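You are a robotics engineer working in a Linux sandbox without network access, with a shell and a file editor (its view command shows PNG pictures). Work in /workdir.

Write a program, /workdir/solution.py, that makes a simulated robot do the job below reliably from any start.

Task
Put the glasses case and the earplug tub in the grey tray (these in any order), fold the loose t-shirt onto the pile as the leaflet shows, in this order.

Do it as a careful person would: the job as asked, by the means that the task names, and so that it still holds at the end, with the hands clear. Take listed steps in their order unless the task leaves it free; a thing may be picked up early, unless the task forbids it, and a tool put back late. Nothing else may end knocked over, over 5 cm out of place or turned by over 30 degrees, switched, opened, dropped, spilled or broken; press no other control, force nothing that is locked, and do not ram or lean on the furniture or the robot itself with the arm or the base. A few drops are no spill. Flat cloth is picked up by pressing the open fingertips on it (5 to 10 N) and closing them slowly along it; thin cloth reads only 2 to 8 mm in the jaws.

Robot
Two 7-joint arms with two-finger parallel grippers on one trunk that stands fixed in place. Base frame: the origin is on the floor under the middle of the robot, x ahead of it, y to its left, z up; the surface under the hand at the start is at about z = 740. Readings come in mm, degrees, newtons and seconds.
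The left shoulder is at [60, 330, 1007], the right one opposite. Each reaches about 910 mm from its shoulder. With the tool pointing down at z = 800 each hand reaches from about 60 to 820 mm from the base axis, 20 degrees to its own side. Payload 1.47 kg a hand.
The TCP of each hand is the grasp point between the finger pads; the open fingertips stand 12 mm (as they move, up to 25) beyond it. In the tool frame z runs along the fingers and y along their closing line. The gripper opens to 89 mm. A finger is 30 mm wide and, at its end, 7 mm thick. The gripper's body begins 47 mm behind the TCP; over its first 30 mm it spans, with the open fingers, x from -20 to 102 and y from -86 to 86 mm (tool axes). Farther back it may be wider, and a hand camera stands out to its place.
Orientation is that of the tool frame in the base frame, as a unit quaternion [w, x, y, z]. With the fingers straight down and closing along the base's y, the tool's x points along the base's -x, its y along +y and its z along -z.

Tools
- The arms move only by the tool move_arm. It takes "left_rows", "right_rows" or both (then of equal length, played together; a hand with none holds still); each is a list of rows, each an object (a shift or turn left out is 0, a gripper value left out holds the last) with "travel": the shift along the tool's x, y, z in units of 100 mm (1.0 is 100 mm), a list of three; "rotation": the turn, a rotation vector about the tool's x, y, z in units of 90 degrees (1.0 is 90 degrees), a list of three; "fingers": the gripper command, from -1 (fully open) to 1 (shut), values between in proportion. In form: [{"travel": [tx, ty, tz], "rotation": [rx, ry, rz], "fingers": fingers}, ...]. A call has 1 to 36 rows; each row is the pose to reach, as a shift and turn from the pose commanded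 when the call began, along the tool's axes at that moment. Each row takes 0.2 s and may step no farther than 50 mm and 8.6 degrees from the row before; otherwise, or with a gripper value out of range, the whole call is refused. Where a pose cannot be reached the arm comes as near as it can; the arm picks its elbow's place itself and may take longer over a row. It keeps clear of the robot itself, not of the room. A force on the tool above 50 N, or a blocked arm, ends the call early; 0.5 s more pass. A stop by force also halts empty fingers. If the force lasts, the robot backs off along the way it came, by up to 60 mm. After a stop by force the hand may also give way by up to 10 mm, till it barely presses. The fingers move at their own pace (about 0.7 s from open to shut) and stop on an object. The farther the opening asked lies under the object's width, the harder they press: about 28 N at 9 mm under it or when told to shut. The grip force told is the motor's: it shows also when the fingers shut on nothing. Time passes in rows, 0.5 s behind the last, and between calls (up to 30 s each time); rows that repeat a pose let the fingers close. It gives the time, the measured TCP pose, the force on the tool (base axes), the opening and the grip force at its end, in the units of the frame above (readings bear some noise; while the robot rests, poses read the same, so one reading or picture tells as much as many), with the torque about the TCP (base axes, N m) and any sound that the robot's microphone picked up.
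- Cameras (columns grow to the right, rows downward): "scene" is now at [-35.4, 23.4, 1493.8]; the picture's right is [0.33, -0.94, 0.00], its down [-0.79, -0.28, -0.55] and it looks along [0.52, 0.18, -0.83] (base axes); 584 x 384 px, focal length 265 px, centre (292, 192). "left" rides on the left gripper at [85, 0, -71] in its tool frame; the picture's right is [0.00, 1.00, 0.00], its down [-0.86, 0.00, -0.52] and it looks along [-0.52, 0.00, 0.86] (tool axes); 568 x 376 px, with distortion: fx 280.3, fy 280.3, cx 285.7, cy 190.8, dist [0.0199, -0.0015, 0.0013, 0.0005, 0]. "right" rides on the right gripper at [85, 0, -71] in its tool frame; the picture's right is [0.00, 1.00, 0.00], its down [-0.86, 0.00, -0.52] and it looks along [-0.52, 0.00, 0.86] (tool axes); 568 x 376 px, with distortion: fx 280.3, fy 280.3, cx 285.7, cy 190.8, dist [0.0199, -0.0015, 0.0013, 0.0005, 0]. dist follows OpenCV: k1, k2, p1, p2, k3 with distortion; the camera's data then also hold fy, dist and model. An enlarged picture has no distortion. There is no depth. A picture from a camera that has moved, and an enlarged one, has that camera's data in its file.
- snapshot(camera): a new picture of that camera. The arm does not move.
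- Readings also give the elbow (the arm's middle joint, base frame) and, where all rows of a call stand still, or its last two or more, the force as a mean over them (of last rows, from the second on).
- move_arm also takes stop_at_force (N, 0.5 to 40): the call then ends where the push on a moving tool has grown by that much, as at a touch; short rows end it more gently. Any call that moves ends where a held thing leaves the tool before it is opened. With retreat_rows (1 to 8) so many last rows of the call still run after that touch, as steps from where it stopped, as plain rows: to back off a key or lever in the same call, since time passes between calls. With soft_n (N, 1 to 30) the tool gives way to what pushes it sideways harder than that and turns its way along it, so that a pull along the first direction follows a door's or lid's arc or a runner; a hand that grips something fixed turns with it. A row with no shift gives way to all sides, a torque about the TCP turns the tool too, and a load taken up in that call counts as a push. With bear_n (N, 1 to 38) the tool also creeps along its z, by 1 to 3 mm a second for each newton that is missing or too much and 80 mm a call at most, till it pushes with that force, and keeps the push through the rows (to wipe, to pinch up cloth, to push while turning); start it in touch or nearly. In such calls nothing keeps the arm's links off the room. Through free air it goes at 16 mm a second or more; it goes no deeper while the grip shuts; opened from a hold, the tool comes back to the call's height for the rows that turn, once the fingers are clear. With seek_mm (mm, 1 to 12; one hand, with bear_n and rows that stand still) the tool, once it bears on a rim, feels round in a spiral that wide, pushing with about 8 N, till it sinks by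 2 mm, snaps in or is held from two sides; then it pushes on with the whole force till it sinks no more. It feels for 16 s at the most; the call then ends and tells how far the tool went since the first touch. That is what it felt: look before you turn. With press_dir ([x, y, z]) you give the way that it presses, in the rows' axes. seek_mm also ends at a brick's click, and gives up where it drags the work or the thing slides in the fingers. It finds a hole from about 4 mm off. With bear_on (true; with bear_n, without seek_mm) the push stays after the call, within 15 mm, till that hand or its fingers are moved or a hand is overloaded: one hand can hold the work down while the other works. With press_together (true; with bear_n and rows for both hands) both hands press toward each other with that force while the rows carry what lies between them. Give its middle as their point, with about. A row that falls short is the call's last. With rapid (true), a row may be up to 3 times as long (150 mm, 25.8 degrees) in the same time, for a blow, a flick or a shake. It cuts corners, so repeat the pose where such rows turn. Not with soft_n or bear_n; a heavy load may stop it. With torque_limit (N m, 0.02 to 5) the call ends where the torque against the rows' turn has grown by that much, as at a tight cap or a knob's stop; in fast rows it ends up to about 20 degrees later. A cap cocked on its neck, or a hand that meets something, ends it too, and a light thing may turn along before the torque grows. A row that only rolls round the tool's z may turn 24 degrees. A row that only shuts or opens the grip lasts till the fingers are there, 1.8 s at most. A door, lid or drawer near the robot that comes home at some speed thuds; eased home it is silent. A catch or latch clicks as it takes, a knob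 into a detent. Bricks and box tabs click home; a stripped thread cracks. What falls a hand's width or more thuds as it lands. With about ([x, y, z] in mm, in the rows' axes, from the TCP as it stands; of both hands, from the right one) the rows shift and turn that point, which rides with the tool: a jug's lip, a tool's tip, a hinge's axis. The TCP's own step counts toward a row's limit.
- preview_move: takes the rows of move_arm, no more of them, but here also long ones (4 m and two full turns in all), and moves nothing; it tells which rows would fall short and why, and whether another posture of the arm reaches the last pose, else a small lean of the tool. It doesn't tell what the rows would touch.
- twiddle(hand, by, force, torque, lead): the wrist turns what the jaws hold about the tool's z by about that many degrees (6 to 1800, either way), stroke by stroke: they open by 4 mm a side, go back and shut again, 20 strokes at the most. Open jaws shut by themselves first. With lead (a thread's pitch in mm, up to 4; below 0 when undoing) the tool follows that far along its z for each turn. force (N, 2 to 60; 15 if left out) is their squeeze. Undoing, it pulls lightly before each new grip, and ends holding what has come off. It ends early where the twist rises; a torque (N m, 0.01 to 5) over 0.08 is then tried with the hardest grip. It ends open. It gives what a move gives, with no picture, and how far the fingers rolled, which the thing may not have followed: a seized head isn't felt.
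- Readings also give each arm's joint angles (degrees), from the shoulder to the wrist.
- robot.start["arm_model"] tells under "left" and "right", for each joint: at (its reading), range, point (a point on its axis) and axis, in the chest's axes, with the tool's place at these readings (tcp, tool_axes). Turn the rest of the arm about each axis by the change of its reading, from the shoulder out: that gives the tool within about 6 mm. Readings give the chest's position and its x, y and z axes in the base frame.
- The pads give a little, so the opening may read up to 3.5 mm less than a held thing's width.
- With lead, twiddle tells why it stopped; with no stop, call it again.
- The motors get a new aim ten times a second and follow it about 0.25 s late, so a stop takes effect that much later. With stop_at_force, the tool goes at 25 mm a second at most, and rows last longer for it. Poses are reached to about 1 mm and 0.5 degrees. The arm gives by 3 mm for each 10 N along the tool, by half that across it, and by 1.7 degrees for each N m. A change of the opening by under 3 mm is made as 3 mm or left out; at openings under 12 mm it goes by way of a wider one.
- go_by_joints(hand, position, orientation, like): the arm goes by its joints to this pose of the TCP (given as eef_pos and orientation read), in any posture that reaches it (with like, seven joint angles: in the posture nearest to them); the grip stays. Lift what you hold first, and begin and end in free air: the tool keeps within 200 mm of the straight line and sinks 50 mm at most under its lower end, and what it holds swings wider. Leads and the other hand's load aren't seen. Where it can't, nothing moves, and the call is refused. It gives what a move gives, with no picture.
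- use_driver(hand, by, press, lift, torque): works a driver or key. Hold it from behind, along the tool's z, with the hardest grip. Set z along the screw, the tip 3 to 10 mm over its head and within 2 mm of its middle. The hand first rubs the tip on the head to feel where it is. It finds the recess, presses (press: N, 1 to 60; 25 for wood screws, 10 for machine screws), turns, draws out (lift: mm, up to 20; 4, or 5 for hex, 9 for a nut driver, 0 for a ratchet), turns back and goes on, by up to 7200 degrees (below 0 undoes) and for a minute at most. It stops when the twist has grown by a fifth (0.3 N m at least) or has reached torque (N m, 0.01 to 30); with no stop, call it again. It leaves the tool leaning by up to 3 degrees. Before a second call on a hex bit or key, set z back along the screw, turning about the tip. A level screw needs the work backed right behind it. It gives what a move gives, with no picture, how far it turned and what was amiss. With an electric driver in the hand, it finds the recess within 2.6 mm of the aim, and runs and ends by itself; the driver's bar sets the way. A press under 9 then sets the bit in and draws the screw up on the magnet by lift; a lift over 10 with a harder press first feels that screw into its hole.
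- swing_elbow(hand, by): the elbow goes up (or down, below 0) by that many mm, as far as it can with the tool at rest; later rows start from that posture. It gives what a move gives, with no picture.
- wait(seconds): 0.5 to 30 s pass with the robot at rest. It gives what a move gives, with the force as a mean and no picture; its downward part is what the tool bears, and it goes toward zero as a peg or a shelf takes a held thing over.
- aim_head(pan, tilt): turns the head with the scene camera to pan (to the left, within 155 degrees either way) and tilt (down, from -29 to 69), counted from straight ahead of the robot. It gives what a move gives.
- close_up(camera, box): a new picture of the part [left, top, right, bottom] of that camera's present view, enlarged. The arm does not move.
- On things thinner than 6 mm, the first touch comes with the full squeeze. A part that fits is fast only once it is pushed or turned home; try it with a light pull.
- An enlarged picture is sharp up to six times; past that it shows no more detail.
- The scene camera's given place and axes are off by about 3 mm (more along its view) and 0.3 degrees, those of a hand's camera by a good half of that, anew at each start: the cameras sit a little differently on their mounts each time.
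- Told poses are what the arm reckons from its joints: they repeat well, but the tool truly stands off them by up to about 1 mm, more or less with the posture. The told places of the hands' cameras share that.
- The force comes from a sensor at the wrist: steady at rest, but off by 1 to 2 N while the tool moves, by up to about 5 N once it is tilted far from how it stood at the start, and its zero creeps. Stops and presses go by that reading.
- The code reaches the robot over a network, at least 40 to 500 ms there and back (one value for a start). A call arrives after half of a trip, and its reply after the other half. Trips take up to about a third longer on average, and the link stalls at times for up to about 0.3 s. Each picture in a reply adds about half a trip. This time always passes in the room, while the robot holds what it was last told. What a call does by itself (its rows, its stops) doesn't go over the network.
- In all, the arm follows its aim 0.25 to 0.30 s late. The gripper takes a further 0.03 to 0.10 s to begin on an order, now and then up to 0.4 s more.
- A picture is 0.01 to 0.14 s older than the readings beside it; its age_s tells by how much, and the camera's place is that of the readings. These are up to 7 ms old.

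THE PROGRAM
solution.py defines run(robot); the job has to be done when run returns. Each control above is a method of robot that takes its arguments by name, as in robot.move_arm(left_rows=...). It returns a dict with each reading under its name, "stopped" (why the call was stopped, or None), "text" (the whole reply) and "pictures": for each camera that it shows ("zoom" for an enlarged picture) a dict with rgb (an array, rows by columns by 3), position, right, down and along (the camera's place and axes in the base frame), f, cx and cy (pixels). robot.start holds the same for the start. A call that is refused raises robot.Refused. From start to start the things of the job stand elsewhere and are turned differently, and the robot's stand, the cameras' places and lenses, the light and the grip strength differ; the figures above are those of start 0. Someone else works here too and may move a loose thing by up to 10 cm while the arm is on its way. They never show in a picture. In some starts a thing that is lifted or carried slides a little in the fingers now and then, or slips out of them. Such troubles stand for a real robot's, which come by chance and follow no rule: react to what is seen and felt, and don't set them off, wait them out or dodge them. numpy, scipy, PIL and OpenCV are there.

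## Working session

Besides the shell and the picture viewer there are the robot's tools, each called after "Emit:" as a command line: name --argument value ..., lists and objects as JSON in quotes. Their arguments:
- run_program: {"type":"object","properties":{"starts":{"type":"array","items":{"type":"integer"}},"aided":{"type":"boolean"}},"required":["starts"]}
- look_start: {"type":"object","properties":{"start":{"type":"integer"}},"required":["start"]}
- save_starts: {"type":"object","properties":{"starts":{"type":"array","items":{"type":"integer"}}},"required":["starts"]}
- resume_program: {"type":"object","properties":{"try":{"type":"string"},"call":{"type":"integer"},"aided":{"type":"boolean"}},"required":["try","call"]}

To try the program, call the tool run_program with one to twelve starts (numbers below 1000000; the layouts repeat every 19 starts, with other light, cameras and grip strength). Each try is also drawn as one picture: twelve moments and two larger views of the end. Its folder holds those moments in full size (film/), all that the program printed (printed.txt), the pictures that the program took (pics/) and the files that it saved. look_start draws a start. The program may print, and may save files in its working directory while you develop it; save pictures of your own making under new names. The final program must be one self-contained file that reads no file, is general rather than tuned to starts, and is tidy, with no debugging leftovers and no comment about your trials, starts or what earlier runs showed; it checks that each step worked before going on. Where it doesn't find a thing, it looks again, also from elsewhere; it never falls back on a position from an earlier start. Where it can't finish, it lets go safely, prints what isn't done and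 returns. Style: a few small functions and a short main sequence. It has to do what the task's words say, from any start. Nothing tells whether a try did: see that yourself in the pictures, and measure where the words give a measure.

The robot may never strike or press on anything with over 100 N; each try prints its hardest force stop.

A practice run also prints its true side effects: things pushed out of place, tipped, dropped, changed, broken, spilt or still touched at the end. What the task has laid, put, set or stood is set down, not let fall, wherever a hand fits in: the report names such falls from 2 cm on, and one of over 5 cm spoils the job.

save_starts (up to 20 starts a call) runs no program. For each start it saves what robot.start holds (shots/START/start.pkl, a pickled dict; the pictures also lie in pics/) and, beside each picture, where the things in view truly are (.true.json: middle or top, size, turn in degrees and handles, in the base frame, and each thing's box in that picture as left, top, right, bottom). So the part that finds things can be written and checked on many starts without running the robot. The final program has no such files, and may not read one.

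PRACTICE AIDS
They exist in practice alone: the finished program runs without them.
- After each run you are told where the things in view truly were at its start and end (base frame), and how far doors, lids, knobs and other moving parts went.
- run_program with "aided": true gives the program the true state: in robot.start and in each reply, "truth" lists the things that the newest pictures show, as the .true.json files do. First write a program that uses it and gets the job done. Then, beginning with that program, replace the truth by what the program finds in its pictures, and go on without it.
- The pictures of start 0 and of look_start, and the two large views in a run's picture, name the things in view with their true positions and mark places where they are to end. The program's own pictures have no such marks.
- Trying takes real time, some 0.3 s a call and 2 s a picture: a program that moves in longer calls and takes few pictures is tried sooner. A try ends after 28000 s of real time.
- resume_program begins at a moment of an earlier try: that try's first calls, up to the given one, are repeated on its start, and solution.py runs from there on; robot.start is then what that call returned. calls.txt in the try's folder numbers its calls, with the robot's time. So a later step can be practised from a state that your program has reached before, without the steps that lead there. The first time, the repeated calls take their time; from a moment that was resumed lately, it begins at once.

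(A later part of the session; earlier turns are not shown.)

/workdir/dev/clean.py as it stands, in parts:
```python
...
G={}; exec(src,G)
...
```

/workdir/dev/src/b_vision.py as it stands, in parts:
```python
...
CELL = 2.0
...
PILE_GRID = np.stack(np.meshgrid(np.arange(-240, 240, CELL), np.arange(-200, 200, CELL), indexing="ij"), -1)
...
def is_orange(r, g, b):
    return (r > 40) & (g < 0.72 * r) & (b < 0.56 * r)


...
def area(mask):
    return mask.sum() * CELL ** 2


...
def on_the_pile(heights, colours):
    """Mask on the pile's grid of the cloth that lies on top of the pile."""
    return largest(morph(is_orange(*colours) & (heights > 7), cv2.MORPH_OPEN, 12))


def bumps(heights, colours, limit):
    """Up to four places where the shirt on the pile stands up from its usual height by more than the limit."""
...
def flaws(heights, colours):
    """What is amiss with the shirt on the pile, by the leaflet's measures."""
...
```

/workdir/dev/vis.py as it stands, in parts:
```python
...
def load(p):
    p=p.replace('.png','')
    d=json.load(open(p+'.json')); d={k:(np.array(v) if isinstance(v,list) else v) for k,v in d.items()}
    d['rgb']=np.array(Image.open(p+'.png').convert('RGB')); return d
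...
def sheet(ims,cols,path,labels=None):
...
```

```bash
cd /workdir; cat > dev/cshow.py <<'EOF'
import sys,pickle; sys.path.insert(0,'/workdir/dev')
from clean import *
globals().update({k:v for k,v in G.items() if k not in('load','sheet','top','__name__','pics')})
def measures(h,c):
    t=on_the_pile(h,c)
    if area(t)<5000: return None
    e=np.array([PILE_GRID[t].min(0)-3,PILE_GRID[t].max(0)+3])
    m=[np.argmax(v[v.any(1)],axis=1)*CELL for v in (t,t[:,::-1],t.T,t.T[:,::-1])]
    return e,[np.median(x)-x.min() for x in m],np.median(h[t])
def img(h,rgb):
    col=cv2.applyColorMap(np.clip(h*255/60,0,255).astype(np.uint8),cv2.COLORMAP_TURBO)[...,::-1]*is_orange(*rgb)[...,None]
    a,b=(np.ascontiguousarray(i[::-1,::-1]) for i in (np.moveaxis(rgb,0,-1).clip(0,255).astype(np.uint8),col))
    for i in (a,b): cv2.rectangle(i,(100-71,120-90),(100+71,120+90),(0,0,255) if i is a else (255,255,255),1)
    return np.hstack([a,b])
if __name__=='__main__':
    R=pickle.load(open(f'/tmp/cscans_{sys.argv[1]}.pkl','rb'))
    sel=sys.argv[2].split(',') if len(sys.argv)>2 else None
    ims=[];L=[]
    for s,k,h,c in R:
        if sel and f'{s}:{k}' not in sel and s not in sel: continue
        m=measures(h,c)
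        if m is None: print(s,k,'empty'); continue
        e,st,med=m
        print(s,k,'x',e[:,0],'y',e[:,1],'size',e[1]-e[0],'stick(R,L,near,far)',st,'med',med,len(bumps(h,c,8)),flaws(h,c))
        ims.append(img(h,c)); L.append(f'{s}:{k}')
    if sel: sheet(ims,4,'/tmp/a.png',L)
EOF
python3 dev/cshow.py 041
```

```text
1007 234 x [-169.  181.] y [-149.  137.] size [350. 286.] stick(R,L,near,far) [np.float64(12.0), np.float64(12.0), np.float64(4.0), np.float64(12.0)] med 28.0 4 ['something stands up']
1007 260 x [-167.  181.] y [-147.  137.] size [348. 284.] stick(R,L,near,far) [np.float64(8.0), np.float64(12.0), np.float64(4.0), np.float64(17.0)] med 26.0 4 []
1007 286 x [-167.  181.] y [-151.  135.] size [348. 286.] stick(R,L,near,far) [np.float64(14.0), np.float64(10.0), np.float64(4.0), np.float64(30.0)] med 26.0 2 []
1007 305 x [-167.  181.] y [-151.  135.] size [348. 286.] stick(R,L,near,far) [np.float64(14.0), np.float64(12.0), np.float64(4.0), np.float64(18.0)] med 26.0 2 []
1007 323 x [-169.  181.] y [-151.  135.] size [350. 286.] stick(R,L,near,far) [np.float64(14.0), np.float64(10.0), np.float64(6.0), np.float64(26.0)] med 26.0 3 []
1009 207 empty
1009 311 empty
1009 511 x [-179.  177.] y [-151.  133.] size [356. 284.] stick(R,L,near,far) [np.float64(12.0), np.float64(8.0), np.float64(8.0), np.float64(26.0)] med 30.0 4 []
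1009 538 x [-175.  175.] y [-147.  131.] size [350. 278.] stick(R,L,near,far) [np.float64(8.0), np.float64(8.0), np.float64(6.0), np.float64(26.0)] med 28.0 4 []
1009 565 x [-177.  173.] y [-147.  137.] size [350. 284.] stick(R,L,near,far) [np.float64(8.0), np.float64(14.0), np.float64(6.0), np.float64(24.0)] med 30.0 4 []
1009 591 x [-177.  173.] y [-147.  133.] size [350. 280.] stick(R,L,near,far) [np.float64(8.0), np.float64(10.0), np.float64(6.0), np.float64(24.0)] med 28.0 3 []
1009 613 x [-177.  171.] y [-147.  137.] size [348. 284.] stick(R,L,near,far) [np.float64(8.0), np.float64(12.0), np.float64(6.0), np.float64(22.0)] med 30.0 4 []
1014 233 x [-179.  159.] y [-141.  147.] size [338. 288.] stick(R,L,near,far) [np.float64(6.0), np.float64(2.0), np.float64(8.0), np.float64(20.0)] med 26.0 4 ["it is not the pile's size", 'something stands up']
1014 258 x [-179.  159.] y [-143.  147.] size [338. 290.] stick(R,L,near,far) [np.float64(4.0), np.float64(2.0), np.float64(8.0), np.float64(20.0)] med 24.0 2 ["it is not the pile's size", 'something stands up']
1014 275 x [-179.  157.] y [-145.  147.] size [336. 292.] stick(R,L,near,far) [np.float64(6.0), np.float64(2.0), np.float64(8.0), np.float64(18.0)] med 24.0 2 ["its edges are not on the pile's", "it is not the pile's size", 'something stands up']
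1014 291 x [-179.  157.] y [-145.  149.] size [336. 294.] stick(R,L,near,far) [np.float64(6.0), np.float64(4.0), np.float64(8.0), np.float64(18.0)] med 24.0 1 ["its edges are not on the pile's", "it is not the pile's size"]
1014 465 empty
1014 657 x [-171.  173.] y [-141.  143.] size [344. 284.] stick(R,L,near,far) [np.float64(4.0), np.float64(8.0), np.float64(4.0), np.float64(19.0)] med 24.0 2 []
1014 675 x [-169.  175.] y [-141.  145.] size [344. 286.] stick(R,L,near,far) [np.float64(4.0), np.float64(6.0), np.float64(0.0), np.float64(22.0)] med 22.0 1 []
1014 689 x [-171.  173.] y [-143.  145.] size [344. 288.] stick(R,L,near,far) [np.float64(6.0), np.float64(6.0), np.float64(4.0), np.float64(20.0)] med 24.0 0 []
1016 237 x [-179.  175.] y [-139.  159.] size [354. 298.] stick(R,L,near,far) [np.float64(6.0), np.float64(12.0), np.float64(12.0), np.float64(24.0)] med 30.0 4 ['something stands up']
1016 261 x [-179.  175.] y [-139.  161.] size [354. 300.] stick(R,L,near,far) [np.float64(10.0), np.float64(14.0), np.float64(12.0), np.float64(24.0)] med 28.0 4 ['something stands up']
1016 285 x [-177.  175.] y [-137.  157.] size [352. 294.] stick(R,L,near,far) [np.float64(8.0), np.float64(8.0), np.float64(10.0), np.float64(24.0)] med 26.0 2 []
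1016 303 x [-177.  173.] y [-139.  157.] size [350. 296.] stick(R,L,near,far) [np.float64(8.0), np.float64(10.0), np.float64(10.0), np.float64(22.0)] med 26.0 2 []
1016 321 x [-177.  173.] y [-137.  155.] size [350. 292.] stick(R,L,near,far) [np.float64(8.0), np.float64(8.0), np.float64(10.0), np.float64(22.0)] med 26.0 1 []
1017 235 x [-167.  169.] y [-155.  129.] size [336. 284.] stick(R,L,near,far) [np.float64(24.0), np.float64(8.0), np.float64(4.0), np.float64(12.0)] med 22.0 3 ["it is not the pile's size", 'something sticks out']
1017 258 x [-167.  173.] y [-151.  129.] size [340. 280.] stick(R,L,near,far) [np.float64(18.0), np.float64(8.0), np.float64(4.0), np.float64(16.0)] med 22.0 1 ['something sticks out']
1017 272 x [-167.  173.] y [-151.  129.] size [340. 280.] stick(R,L,near,far) [np.float64(22.0), np.float64(8.0), np.float64(4.0), np.float64(18.0)] med 20.0 0 ['something sticks out']
1017 286 x [-167.  173.] y [-153.  129.] size [340. 282.] stick(R,L,near,far) [np.float64(20.0), np.float64(8.0), np.float64(4.0), np.float64(20.0)] med 20.0 0 ['something sticks out', 'its collar is off the middle']
1017 400 empty
1017 458 empty
1017 557 empty
1017 833 x [-169.  175.] y [-147.  139.] size [344. 286.] stick(R,L,near,far) [np.float64(14.0), np.float64(4.0), np.float64(6.0), np.float64(16.0)] med 22.0 2 []
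1017 851 x [-167.  173.] y [-149.  139.] size [340. 288.] stick(R,L,near,far) [np.float64(20.0), np.float64(4.0), np.float64(4.0), np.float64(14.0)] med 22.0 4 ['something sticks out']
1017 876 x [-167.  175.] y [-147.  139.] size [342. 286.] stick(R,L,near,far) [np.float64(18.0), np.float64(4.0), np.float64(4.0), np.float64(18.0)] med 22.0 0 ['something sticks out']
1018 231 x [-173.  161.] y [-149.  145.] size [334. 294.] stick(R,L,near,far) [np.float64(14.0), np.float64(12.0), np.float64(2.0), np.float64(22.0)] med 20.0 3 ["it is not the pile's size"]
1018 253 x [-175.  161.] y [-145.  145.] size [336. 290.] stick(R,L,near,far) [np.float64(14.0), np.float64(12.0), np.float64(4.0), np.float64(20.0)] med 20.0 0 ["it is not the pile's size"]
1018 269 x [-175.  161.] y [-145.  145.] size [336. 290.] stick(R,L,near,far) [np.float64(14.0), np.float64(12.0), np.float64(4.0), np.float64(20.0)] med 20.0 0 ["it is not the pile's size"]
1018 574 x [-171.  167.] y [-147.  133.] size [338. 280.] stick(R,L,near,far) [np.float64(16.0), np.float64(6.0), np.float64(2.0), np.float64(24.0)] med 22.0 1 ["it is not the pile's size", 'something sticks out']
1018 588 x [-171.  165.] y [-149.  133.] size [336. 282.] stick(R,L,near,far) [np.float64(18.0), np.float64(8.0), np.float64(2.0), np.float64(22.0)] med 22.0 0 ["it is not the pile's size", 'something sticks out']
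1018 601 x [-171.  165.] y [-149.  133.] size [336. 282.] stick(R,L,near,far) [np.float64(20.0), np.float64(8.0), np.float64(2.0), np.float64(22.0)] med 22.0 0 ["it is not the pile's size", 'something sticks out']
1018 713 empty
1018 782 empty
1018 944 x [-169.  165.] y [-133.  151.] size [334. 284.] stick(R,L,near,far) [np.float64(6.0), np.float64(18.0), np.float64(2.0), np.float64(18.0)] med 24.0 4 ["it is not the pile's size", 'something sticks out', 'something stands up', 'its collar is off the middle', 'its collar is creased']
1019 229 x [-175.  167.] y [-149.  139.] size [342. 288.] stick(R,L,near,far) [np.float64(6.0), np.float64(4.0), np.float64(6.0), np.float64(16.0)] med 26.0 4 ['something stands up']
1019 254 x [-173.  165.] y [-153.  139.] size [338. 292.] stick(R,L,near,far) [np.float64(10.0), np.float64(6.0), np.float64(6.0), np.float64(14.0)] med 26.0 4 ["it is not the pile's size"]
1019 280 x [-175.  163.] y [-155.  139.] size [338. 294.] stick(R,L,near,far) [np.float64(10.0), np.float64(4.0), np.float64(6.0), np.float64(14.0)] med 24.0 2 ["it is not the pile's size"]
1019 298 x [-177.  167.] y [-153.  139.] size [344. 292.] stick(R,L,near,far) [np.float64(8.0), np.float64(4.0), np.float64(8.0), np.float64(18.0)] med 26.0 1 []
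1019 314 x [-173.  167.] y [-153.  139.] size [340. 292.] stick(R,L,near,far) [np.float64(8.0), np.float64(4.0), np.float64(4.0), np.float64(16.0)] med 26.0 1 []
1020 229 x [-177.  161.] y [-141.  135.] size [338. 276.] stick(R,L,near,far) [np.float64(12.0), np.float64(4.0), np.float64(10.0), np.float64(16.0)] med 28.0 4 ["it is not the pile's size", 'something stands up', 'its collar is creased']
1020 243 x [-179.  159.] y [-141.  135.] size [338. 276.] stick(R,L,near,far) [np.float64(10.0), np.float64(4.0), np.float64(12.0), np.float64(12.0)] med 28.0 4 ["it is not the pile's size", 'something stands up', 'its collar is creased']
1020 361 empty
1020 432 empty
1020 503 empty
1020 572 empty
1020 729 empty
1022 233 x [-179.  179.] y [-133.  155.] size [358. 288.] stick(R,L,near,far) [np.float64(6.0), np.float64(20.0), np.float64(8.0), np.float64(34.0)] med 20.0 3 ['something sticks out']
1022 256 x [-179.  175.] y [-137.  155.] size [354. 292.] stick(R,L,near,far) [np.float64(8.0), np.float64(20.0), np.float64(8.0), np.float64(30.0)] med 22.0 1 ['something sticks out']
1022 270 x [-181.  175.] y [-135.  155.] size [356. 290.] stick(R,L,near,far) [np.float64(6.0), np.float64(20.0), np.float64(10.0), np.float64(30.0)] med 20.0 1 ['something sticks out']
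1022 285 x [-179.  175.] y [-133.  155.] size [354. 288.] stick(R,L,near,far) [np.float64(6.0), np.float64(20.0), np.float64(8.0), np.float64(30.0)] med 20.0 0 ['something sticks out']
1022 301 x [-181.  175.] y [-133.  155.] size [356. 288.] stick(R,L,near,far) [np.float64(6.0), np.float64(20.0), np.float64(10.0), np.float64(30.0)] med 20.0 0 ['something sticks out']
1022 482 x [-167.  173.] y [-133.  133.] size [340. 266.] stick(R,L,near,far) [np.float64(6.0), np.float64(4.0), np.float64(0.0), np.float64(18.0)] med 26.0 4 ['something stands up', 'its collar is creased']
1022 507 x [-167.  175.] y [-137.  135.] size [342. 272.] stick(R,L,near,far) [np.float64(12.0), np.float64(6.0), np.float64(2.0), np.float64(26.0)] med 24.0 1 ['its collar is creased']
1022 521 x [-167.  171.] y [-133.  133.] size [338. 266.] stick(R,L,near,far) [np.float64(8.0), np.float64(6.0), np.float64(0.0), np.float64(20.0)] med 24.0 1 ["it is not the pile's size", 'its collar is creased']
1022 534 x [-167.  171.] y [-131.  135.] size [338. 266.] stick(R,L,near,far) [np.float64(4.0), np.float64(8.0), np.float64(2.0), np.float64(20.0)] med 24.0 1 ["it is not the pile's size", 'its collar is creased']
1022 548 x [-167.  171.] y [-131.  133.] size [338. 264.] stick(R,L,near,far) [np.float64(6.0), np.float64(8.0), np.float64(1.0), np.float64(20.0)] med 22.0 1 ["it is not the pile's size"]
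1022 564 x [-167.  171.] y [-131.  133.] size [338. 264.] stick(R,L,near,far) [np.float64(6.0), np.float64(8.0), np.float64(2.0), np.float64(21.0)] med 24.0 0 ["it is not the pile's size", 'its collar is creased']
1022 673 empty
1022 947 x [-173.  181.] y [-137.  153.] size [354. 290.] stick(R,L,near,far) [np.float64(10.0), np.float64(18.0), np.float64(6.0), np.float64(24.0)] med 22.0 0 ['something sticks out']
1023 232 x [-173.  159.] y [-141.  139.] size [332. 280.] stick(R,L,near,far) [np.float64(10.0), np.float64(6.0), np.float64(4.0), np.float64(20.0)] med 22.0 2 ["it is not the pile's size", 'something stands up']
1023 249 x [-175.  159.] y [-143.  139.] size [334. 282.] stick(R,L,near,far) [np.float64(14.0), np.float64(6.0), np.float64(6.0), np.float64(20.0)] med 22.0 1 ["it is not the pile's size"]
1023 265 x [-177.  161.] y [-143.  139.] size [338. 282.] stick(R,L,near,far) [np.float64(12.0), np.float64(6.0), np.float64(8.0), np.float64(22.0)] med 22.0 1 ["it is not the pile's size"]
1023 279 x [-177.  159.] y [-143.  139.] size [336. 282.] stick(R,L,near,far) [np.float64(12.0), np.float64(6.0), np.float64(8.0), np.float64(18.0)] med 22.0 1 ["it is not the pile's size"]
1023 295 x [-177.  159.] y [-143.  139.] size [336. 282.] stick(R,L,near,far) [np.float64(14.0), np.float64(6.0), np.float64(8.0), np.float64(20.0)] med 22.0 0 ["it is not the pile's size"]
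1023 309 x [-177.  159.] y [-143.  139.] size [336. 282.] stick(R,L,near,far) [np.float64(14.0), np.float64(6.0), np.float64(8.0), np.float64(18.0)] med 22.0 1 ["it is not the pile's size"]
1023 567 empty
1023 730 x [-173.  177.] y [-141.  155.] size [350. 296.] stick(R,L,near,far) [np.float64(16.0), np.float64(12.0), np.float64(6.0), np.float64(28.0)] med 24.0 4 ['something sticks out']
1023 756 x [-173.  177.] y [-137.  155.] size [350. 292.] stick(R,L,near,far) [np.float64(12.0), np.float64(12.0), np.float64(6.0), np.float64(30.0)] med 22.0 0 []
1024 231 x [-167.  177.] y [-145.  137.] size [344. 282.] stick(R,L,near,far) [np.float64(16.0), np.float64(6.0), np.float64(2.0), np.float64(22.0)] med 26.0 4 ['something sticks out', 'something stands up']
1024 256 x [-165.  177.] y [-149.  137.] size [342. 286.] stick(R,L,near,far) [np.float64(20.0), np.float64(10.0), np.float64(2.0), np.float64(24.0)] med 22.0 0 ['something sticks out']
1024 270 x [-165.  177.] y [-147.  137.] size [342. 284.] stick(R,L,near,far) [np.float64(20.0), np.float64(12.0), np.float64(2.0), np.float64(24.0)] med 20.0 2 ['something sticks out']
1024 444 empty
1024 771 empty
1024 839 empty
1025 233 x [-167.  171.] y [-139.  151.] size [338. 290.] stick(R,L,near,far) [np.float64(12.0), np.float64(12.0), np.float64(4.0), np.float64(16.0)] med 22.0 4 ["it is not the pile's size", 'something stands up']
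1025 259 x [-165.  175.] y [-141.  149.] size [340. 290.] stick(R,L,near,far) [np.float64(12.0), np.float64(8.0), np.float64(2.0), np.float64(20.0)] med 22.0 4 []
1025 283 x [-165.  175.] y [-135.  151.] size [340. 286.] stick(R,L,near,far) [np.float64(10.0), np.float64(10.0), np.float64(2.0), np.float64(20.0)] med 20.0 0 []
```

```bash
cd /workdir; python3 dev/cshow.py 041 1007:234,1009:511,1014:233,1014:657,1016:237,1017:235,1017:833,1018:231,1018:574,1018:944,1019:229,1020:229,1022:233,1022:482,1022:947,1023:232,1023:730,1024:231,1025:233 >/dev/null; python3 -c "
from PIL import Image; print(Image.open('/tmp/a.png').size)"
```

```text
(1600, 1200)
```

View /tmp/a.png

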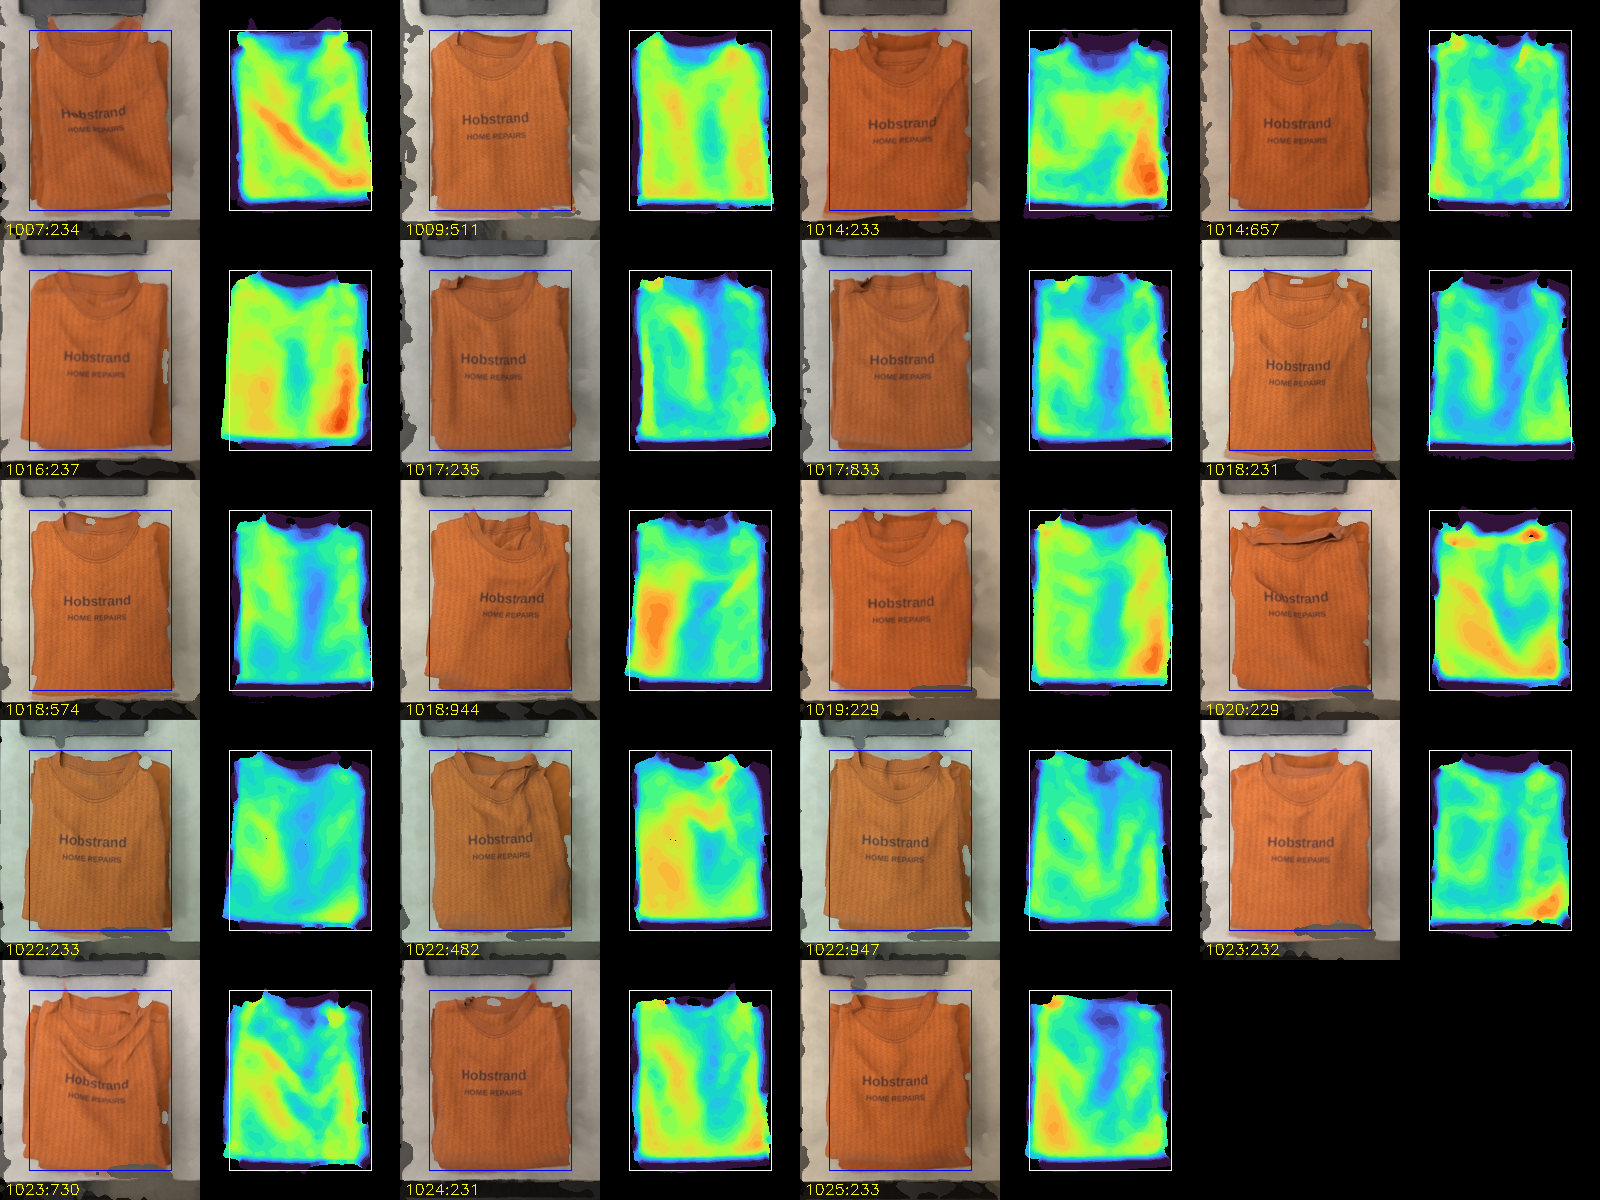

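```bash
cd /workdir; ls -la /tmp/scans_* ; cat > dev/t_cal.py <<'EOF'
import sys,pickle; sys.path.insert(0,'/workdir/dev')
from cshow import *
for r in sys.argv[1].split(','):
  R=pickle.load(open(f'/tmp/scans_{r}.pkl','rb'))
  for n,h,c,t,(o,a) in R:
    m=measures(h,c)
    if m is None: continue
    e,st,med=m
    print(n,'x',e[:,0],'y',e[:,1],'size',e[1]-e[0],'st',np.array(st),'med',med, 'T',t)
EOF
python3 dev/t_cal.py 040 | cut -c1-420
```

```text
-rw-r--r-- 1 agent agent  9220616 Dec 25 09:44 /tmp/scans_037.pkl
-rw-r--r-- 1 agent agent  9220616 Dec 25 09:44 /tmp/scans_038.pkl
-rw-r--r-- 1 agent agent 52246240 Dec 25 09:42 /tmp/scans_039.pkl
-rw-r--r-- 1 agent agent 26891667 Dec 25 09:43 /tmp/scans_040.pkl
040_start1:0 x [-179.  183.] y [-149.  131.] size [362. 280.] st [12.  4.  8. 16.] med 28.0 T {'top_z': 829.0, 'own_corners': [[545.0, -172.0, 797.0], [456.0, -368.0, 790.0], [396.0, -214.0, 804.0], [489.0, -181.0, 793.0]], 'neck': [572.0, -261.0, 781.0]}
040_start1:1 x [-175.  183.] y [-151.  137.] size [358. 288.] st [10. 10.  4. 18.] med 26.0 T {'top_z': 818.0, 'own_corners': [[545.0, -172.0, 797.0], [458.0, -369.0, 781.0], [396.0, -214.0, 804.0], [489.0, -181.0, 793.0]], 'neck': [572.0, -262.0, 781.0]}
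040_start1:2 x [-173.  183.] y [-153.  135.] size [356. 288.] st [10.  8.  2. 18.] med 26.0 T {'top_z': 816.0, 'own_corners': [[545.0, -172.0, 797.0], [458.0, -369.0, 781.0], [396.0, -214.0, 804.0], [489.0, -181.0, 793.0]], 'neck': [572.0, -262.0, 781.0]}
040_start2:1 x [-167.  177.] y [-167.  123.] size [344. 290.] st [28.  4.  2. 16.] med 22.0 T {'top_z': 820.0, 'own_corners': [[700.0, -143.0, 794.0], [686.0, -251.0, 787.0], [556.0, -140.0, 807.0], [625.0, -142.0, 801.0]], 'neck': [716.0, -192.0, 787.0]}
040_start2:2 x [-169.  177.] y [-163.  125.] size [346. 288.] st [22.  6.  4. 18.] med 22.0 T {'top_z': 815.0, 'own_corners': [[700.0, -143.0, 794.0], [686.0, -252.0, 787.0], [557.0, -141.0, 803.0], [625.0, -141.0, 799.0]], 'neck': [716.0, -194.0, 785.0]}
040_start2:3 x [-169.  177.] y [-159.  125.] size [346. 284.] st [20.  6.  4. 18.] med 20.0 T {'top_z': 816.0, 'own_corners': [[700.0, -143.0, 794.0], [686.0, -252.0, 787.0], [557.0, -141.0, 802.0], [625.0, -141.0, 798.0]], 'neck': [716.0, -194.0, 785.0]}
040_start3:0 x [-167.  179.] y [-141.  141.] size [346. 282.] st [ 4.  8.  2. 12.] med 28.0 T {'top_z': 827.0, 'own_corners': [[607.0, -213.0, 786.0], [579.0, -324.0, 787.0], [423.0, -232.0, 806.0], [561.0, -187.0, 791.0]], 'neck': [618.0, -258.0, 795.0]}
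040_start3:1 x [-165.  197.] y [-145.  141.] size [362. 286.] st [ 8.  8.  0. 30.] med 26.0 T {'top_z': 816.0, 'own_corners': [[607.0, -214.0, 786.0], [579.0, -324.0, 787.0], [423.0, -231.0, 806.0], [560.0, -187.0, 791.0]], 'neck': [626.0, -257.0, 781.0]}
040_start3:2 x [-167.  195.] y [-147.  141.] size [362. 288.] st [10.  8.  2. 28.] med 26.0 T {'top_z': 816.0, 'own_corners': [[607.0, -214.0, 786.0], [579.0, -324.0, 787.0], [423.0, -231.0, 806.0], [560.0, -187.0, 791.0]], 'neck': [626.0, -257.0, 781.0]}
040_start3:3 x [-167.  195.] y [-145.  141.] size [362. 286.] st [ 8.  8.  2. 28.] med 26.0 T {'top_z': 849.0, 'own_corners': [[539.0, 252.0, 742.0], [425.0, 244.0, 741.0], [517.0, 312.0, 782.0], [560.0, 180.0, 741.0]], 'neck': [478.0, 219.0, 789.0]}
040_start6:0 x [-179.  179.] y [-139.  139.] size [358. 278.] st [ 8.  8.  8. 28.] med 26.0 T {'top_z': 818.0, 'own_corners': [[641.0, -176.0, 800.0], [613.0, -273.0, 793.0], [479.0, -175.0, 797.0], [577.0, -173.0, 789.0]], 'neck': [653.0, -215.0, 784.0]}
040_start6:1 x [-179.  179.] y [-139.  137.] size [358. 276.] st [ 4.  6.  8. 30.] med 26.0 T {'top_z': 818.0, 'own_corners': [[641.0, -176.0, 800.0], [612.0, -273.0, 794.0], [479.0, -175.0, 797.0], [577.0, -173.0, 789.0]], 'neck': [653.0, -215.0, 784.0]}
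040_start6:2 x [-179.  173.] y [-139.  137.] size [352. 276.] st [ 4.  4. 10. 24.] med 26.0 T {'top_z': 813.0, 'own_corners': [[641.0, -176.0, 800.0], [612.0, -273.0, 794.0], [479.0, -175.0, 797.0], [577.0, -173.0, 789.0]], 'neck': [653.0, -216.0, 783.0]}
040_start8:0 x [-173.  183.] y [-167.  129.] size [356. 296.] st [30.  8.  4. 30.] med 28.0 T {'top_z': 822.0, 'own_corners': [[532.0, -196.0, 798.0], [521.0, -284.0, 789.0], [411.0, -199.0, 807.0], [456.0, -200.0, 801.0]], 'neck': [562.0, -251.0, 781.0]}
040_start8:1 x [-171.  177.] y [-167.  127.] size [348. 294.] st [28.  6.  2. 28.] med 24.0 T {'top_z': 816.0, 'own_corners': [[532.0, -196.0, 798.0], [521.0, -285.0, 789.0], [411.0, -199.0, 807.0], [456.0, -200.0, 801.0]], 'neck': [562.0, -251.0, 781.0]}
040_start8:2 x [-171.  179.] y [-167.  127.] size [350. 294.] st [30.  6.  2. 32.] med 24.0 T {'top_z': 819.0, 'own_corners': [[532.0, -196.0, 798.0], [521.0, -285.0, 789.0], [411.0, -199.0, 807.0], [456.0, -200.0, 801.0]], 'neck': [562.0, -251.0, 781.0]}
040_start10:0 x [-177.  169.] y [-155.  133.] size [346. 288.] st [ 4.  8.  6. 24.] med 26.0 T {'top_z': 822.0, 'own_corners': [[645.0, -164.0, 790.0], [618.0, -315.0, 785.0], [469.0, -244.0, 784.0], [568.0, -187.0, 792.0]], 'neck': [646.0, -266.0, 786.0]}
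040_start10:1 x [-179.  175.] y [-161.  129.] size [354. 290.] st [ 8.  6.  8. 28.] med 24.0 T {'top_z': 819.0, 'own_corners': [[645.0, -164.0, 790.0], [618.0, -317.0, 785.0], [469.0, -244.0, 784.0], [568.0, -187.0, 792.0]], 'neck': [646.0, -266.0, 786.0]}
040_start10:2 x [-179.  167.] y [-159.  133.] size [346. 292.] st [10. 10.  8. 24.] med 24.0 T {'top_z': 819.0, 'own_corners': [[645.0, -164.0, 790.0], [618.0, -317.0, 785.0], [469.0, -244.0, 784.0], [568.0, -187.0, 792.0]], 'neck': [646.0, -266.0, 786.0]}
040_start10:3 x [-179.  169.] y [-161.  129.] size [348. 290.] st [10.  6.  8. 22.] med 24.0 T {'top_z': 836.0, 'own_corners': [[505.0, 211.0, 751.0], [481.0, 210.0, 741.0], [540.0, 299.0, 812.0], [602.0, 259.0, 741.0]], 'neck': [522.0, 271.0, 774.0]}
040_start10:4 x [-171.  175.] y [-167.  129.] size [346. 296.] st [16.  6.  6. 30.] med 26.0 T {'top_z': 821.0, 'own_corners': [[642.0, -327.0, 789.0], [637.0, -203.0, 795.0], [565.0, -219.0, 789.0], [495.0, -206.0, 812.0]], 'neck': [648.0, -265.0, 790.0]}
040_start10:5 x [-171.  173.] y [-163.  129.] size [344. 292.] st [10.  8.  4. 28.] med 22.0 T {'top_z': 819.0, 'own_corners': [[641.0, -327.0, 789.0], [635.0, -202.0, 796.0], [565.0, -219.0, 789.0], [494.0, -207.0, 811.0]], 'neck': [648.0, -266.0, 788.0]}
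040_start10:6 x [-169.  173.] y [-163.  129.] size [342. 292.] st [12.  6.  4. 28.] med 24.0 T {'top_z': 818.0, 'own_corners': [[641.0, -327.0, 789.0], [635.0, -201.0, 796.0], [565.0, -219.0, 789.0], [492.0, -208.0, 809.0]], 'neck': [648.0, -266.0, 786.0]}
040_start13:0 x [-169.  175.] y [-187.  143.] size [344. 330.] st [30. 10.  4. 20.] med 26.0 T {'top_z': 820.0, 'own_corners': [[625.0, -9.0, 788.0], [625.0, -156.0, 786.0], [482.0, -74.0, 798.0], [579.0, -51.0, 792.0]], 'neck': [668.0, -112.0, 781.0]}
040_start13:1 x [-167.  173.] y [-179.  145.] size [340. 324.] st [22. 12.  2. 20.] med 24.0 T {'top_z': 815.0, 'own_corners': [[624.0, -8.0, 788.0], [625.0, -156.0, 786.0], [482.0, -74.0, 797.0], [579.0, -50.0, 792.0]], 'neck': [668.0, -111.0, 781.0]}
040_start13:2 x [-167.  175.] y [-177.  145.] size [342. 322.] st [20. 10.  2. 26.] med 24.0 T {'top_z': 815.0, 'own_corners': [[624.0, -8.0, 788.0], [624.0, -160.0, 786.0], [482.0, -74.0, 797.0], [579.0, -51.0, 792.0]], 'neck': [667.0, -111.0, 781.0]}
040_start14:1 x [-167.  163.] y [-139.  137.] size [330. 276.] st [ 8.  4.  2. 12.] med 28.0 T {'top_z': 828.0, 'own_corners': [[533.0, -91.0, 789.0], [545.0, -213.0, 791.0], [416.0, -76.0, 802.0], [485.0, -101.0, 794.0]], 'neck': [513.0, -148.0, 810.0]}
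040_start14:2 x [-167.  163.] y [-139.  139.] size [330. 278.] st [ 6.  6.  2. 12.] med 28.0 T {'top_z': 821.0, 'own_corners': [[532.0, -90.0, 789.0], [546.0, -213.0, 787.0], [416.0, -76.0, 800.0], [483.0, -100.0, 794.0]], 'neck': [513.0, -148.0, 809.0]}
040_start14:3 x [-167.  165.] y [-139.  139.] size [332. 278.] st [ 6.  8.  2. 14.] med 28.0 T {'top_z': 829.0, 'own_corners': [[532.0, -90.0, 789.0], [547.0, -213.0, 787.0], [416.0, -76.0, 800.0], [483.0, -100.0, 794.0]], 'neck': [515.0, -147.0, 809.0]}
040_start17:0 x [-173.  175.] y [-141.  145.] size [348. 286.] st [12. 12.  8. 20.] med 30.0 T {'top_z': 827.0, 'own_corners': [[507.0, 14.0, 785.0], [528.0, -138.0, 792.0], [397.0, -18.0, 802.0], [496.0, -39.0, 796.0]], 'neck': [547.0, -108.0, 788.0]}
040_start17:1 x [-173.  175.] y [-141.  143.] size [348. 284.] st [11. 10. 10. 22.] med 30.0 T {'top_z': 822.0, 'own_corners': [[506.0, 13.0, 785.0], [528.0, -138.0, 792.0], [399.0, -19.0, 801.0], [496.0, -40.0, 796.0]], 'neck': [547.0, -107.0, 785.0]}
040_start17:2 x [-173.  175.] y [-139.  143.] size [348. 282.] st [ 8. 10.  8. 22.] med 26.0 T {'top_z': 821.0, 'own_corners': [[506.0, 13.0, 785.0], [527.0, -139.0, 792.0], [399.0, -19.0, 801.0], [496.0, -40.0, 796.0]], 'neck': [547.0, -107.0, 784.0]}
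```

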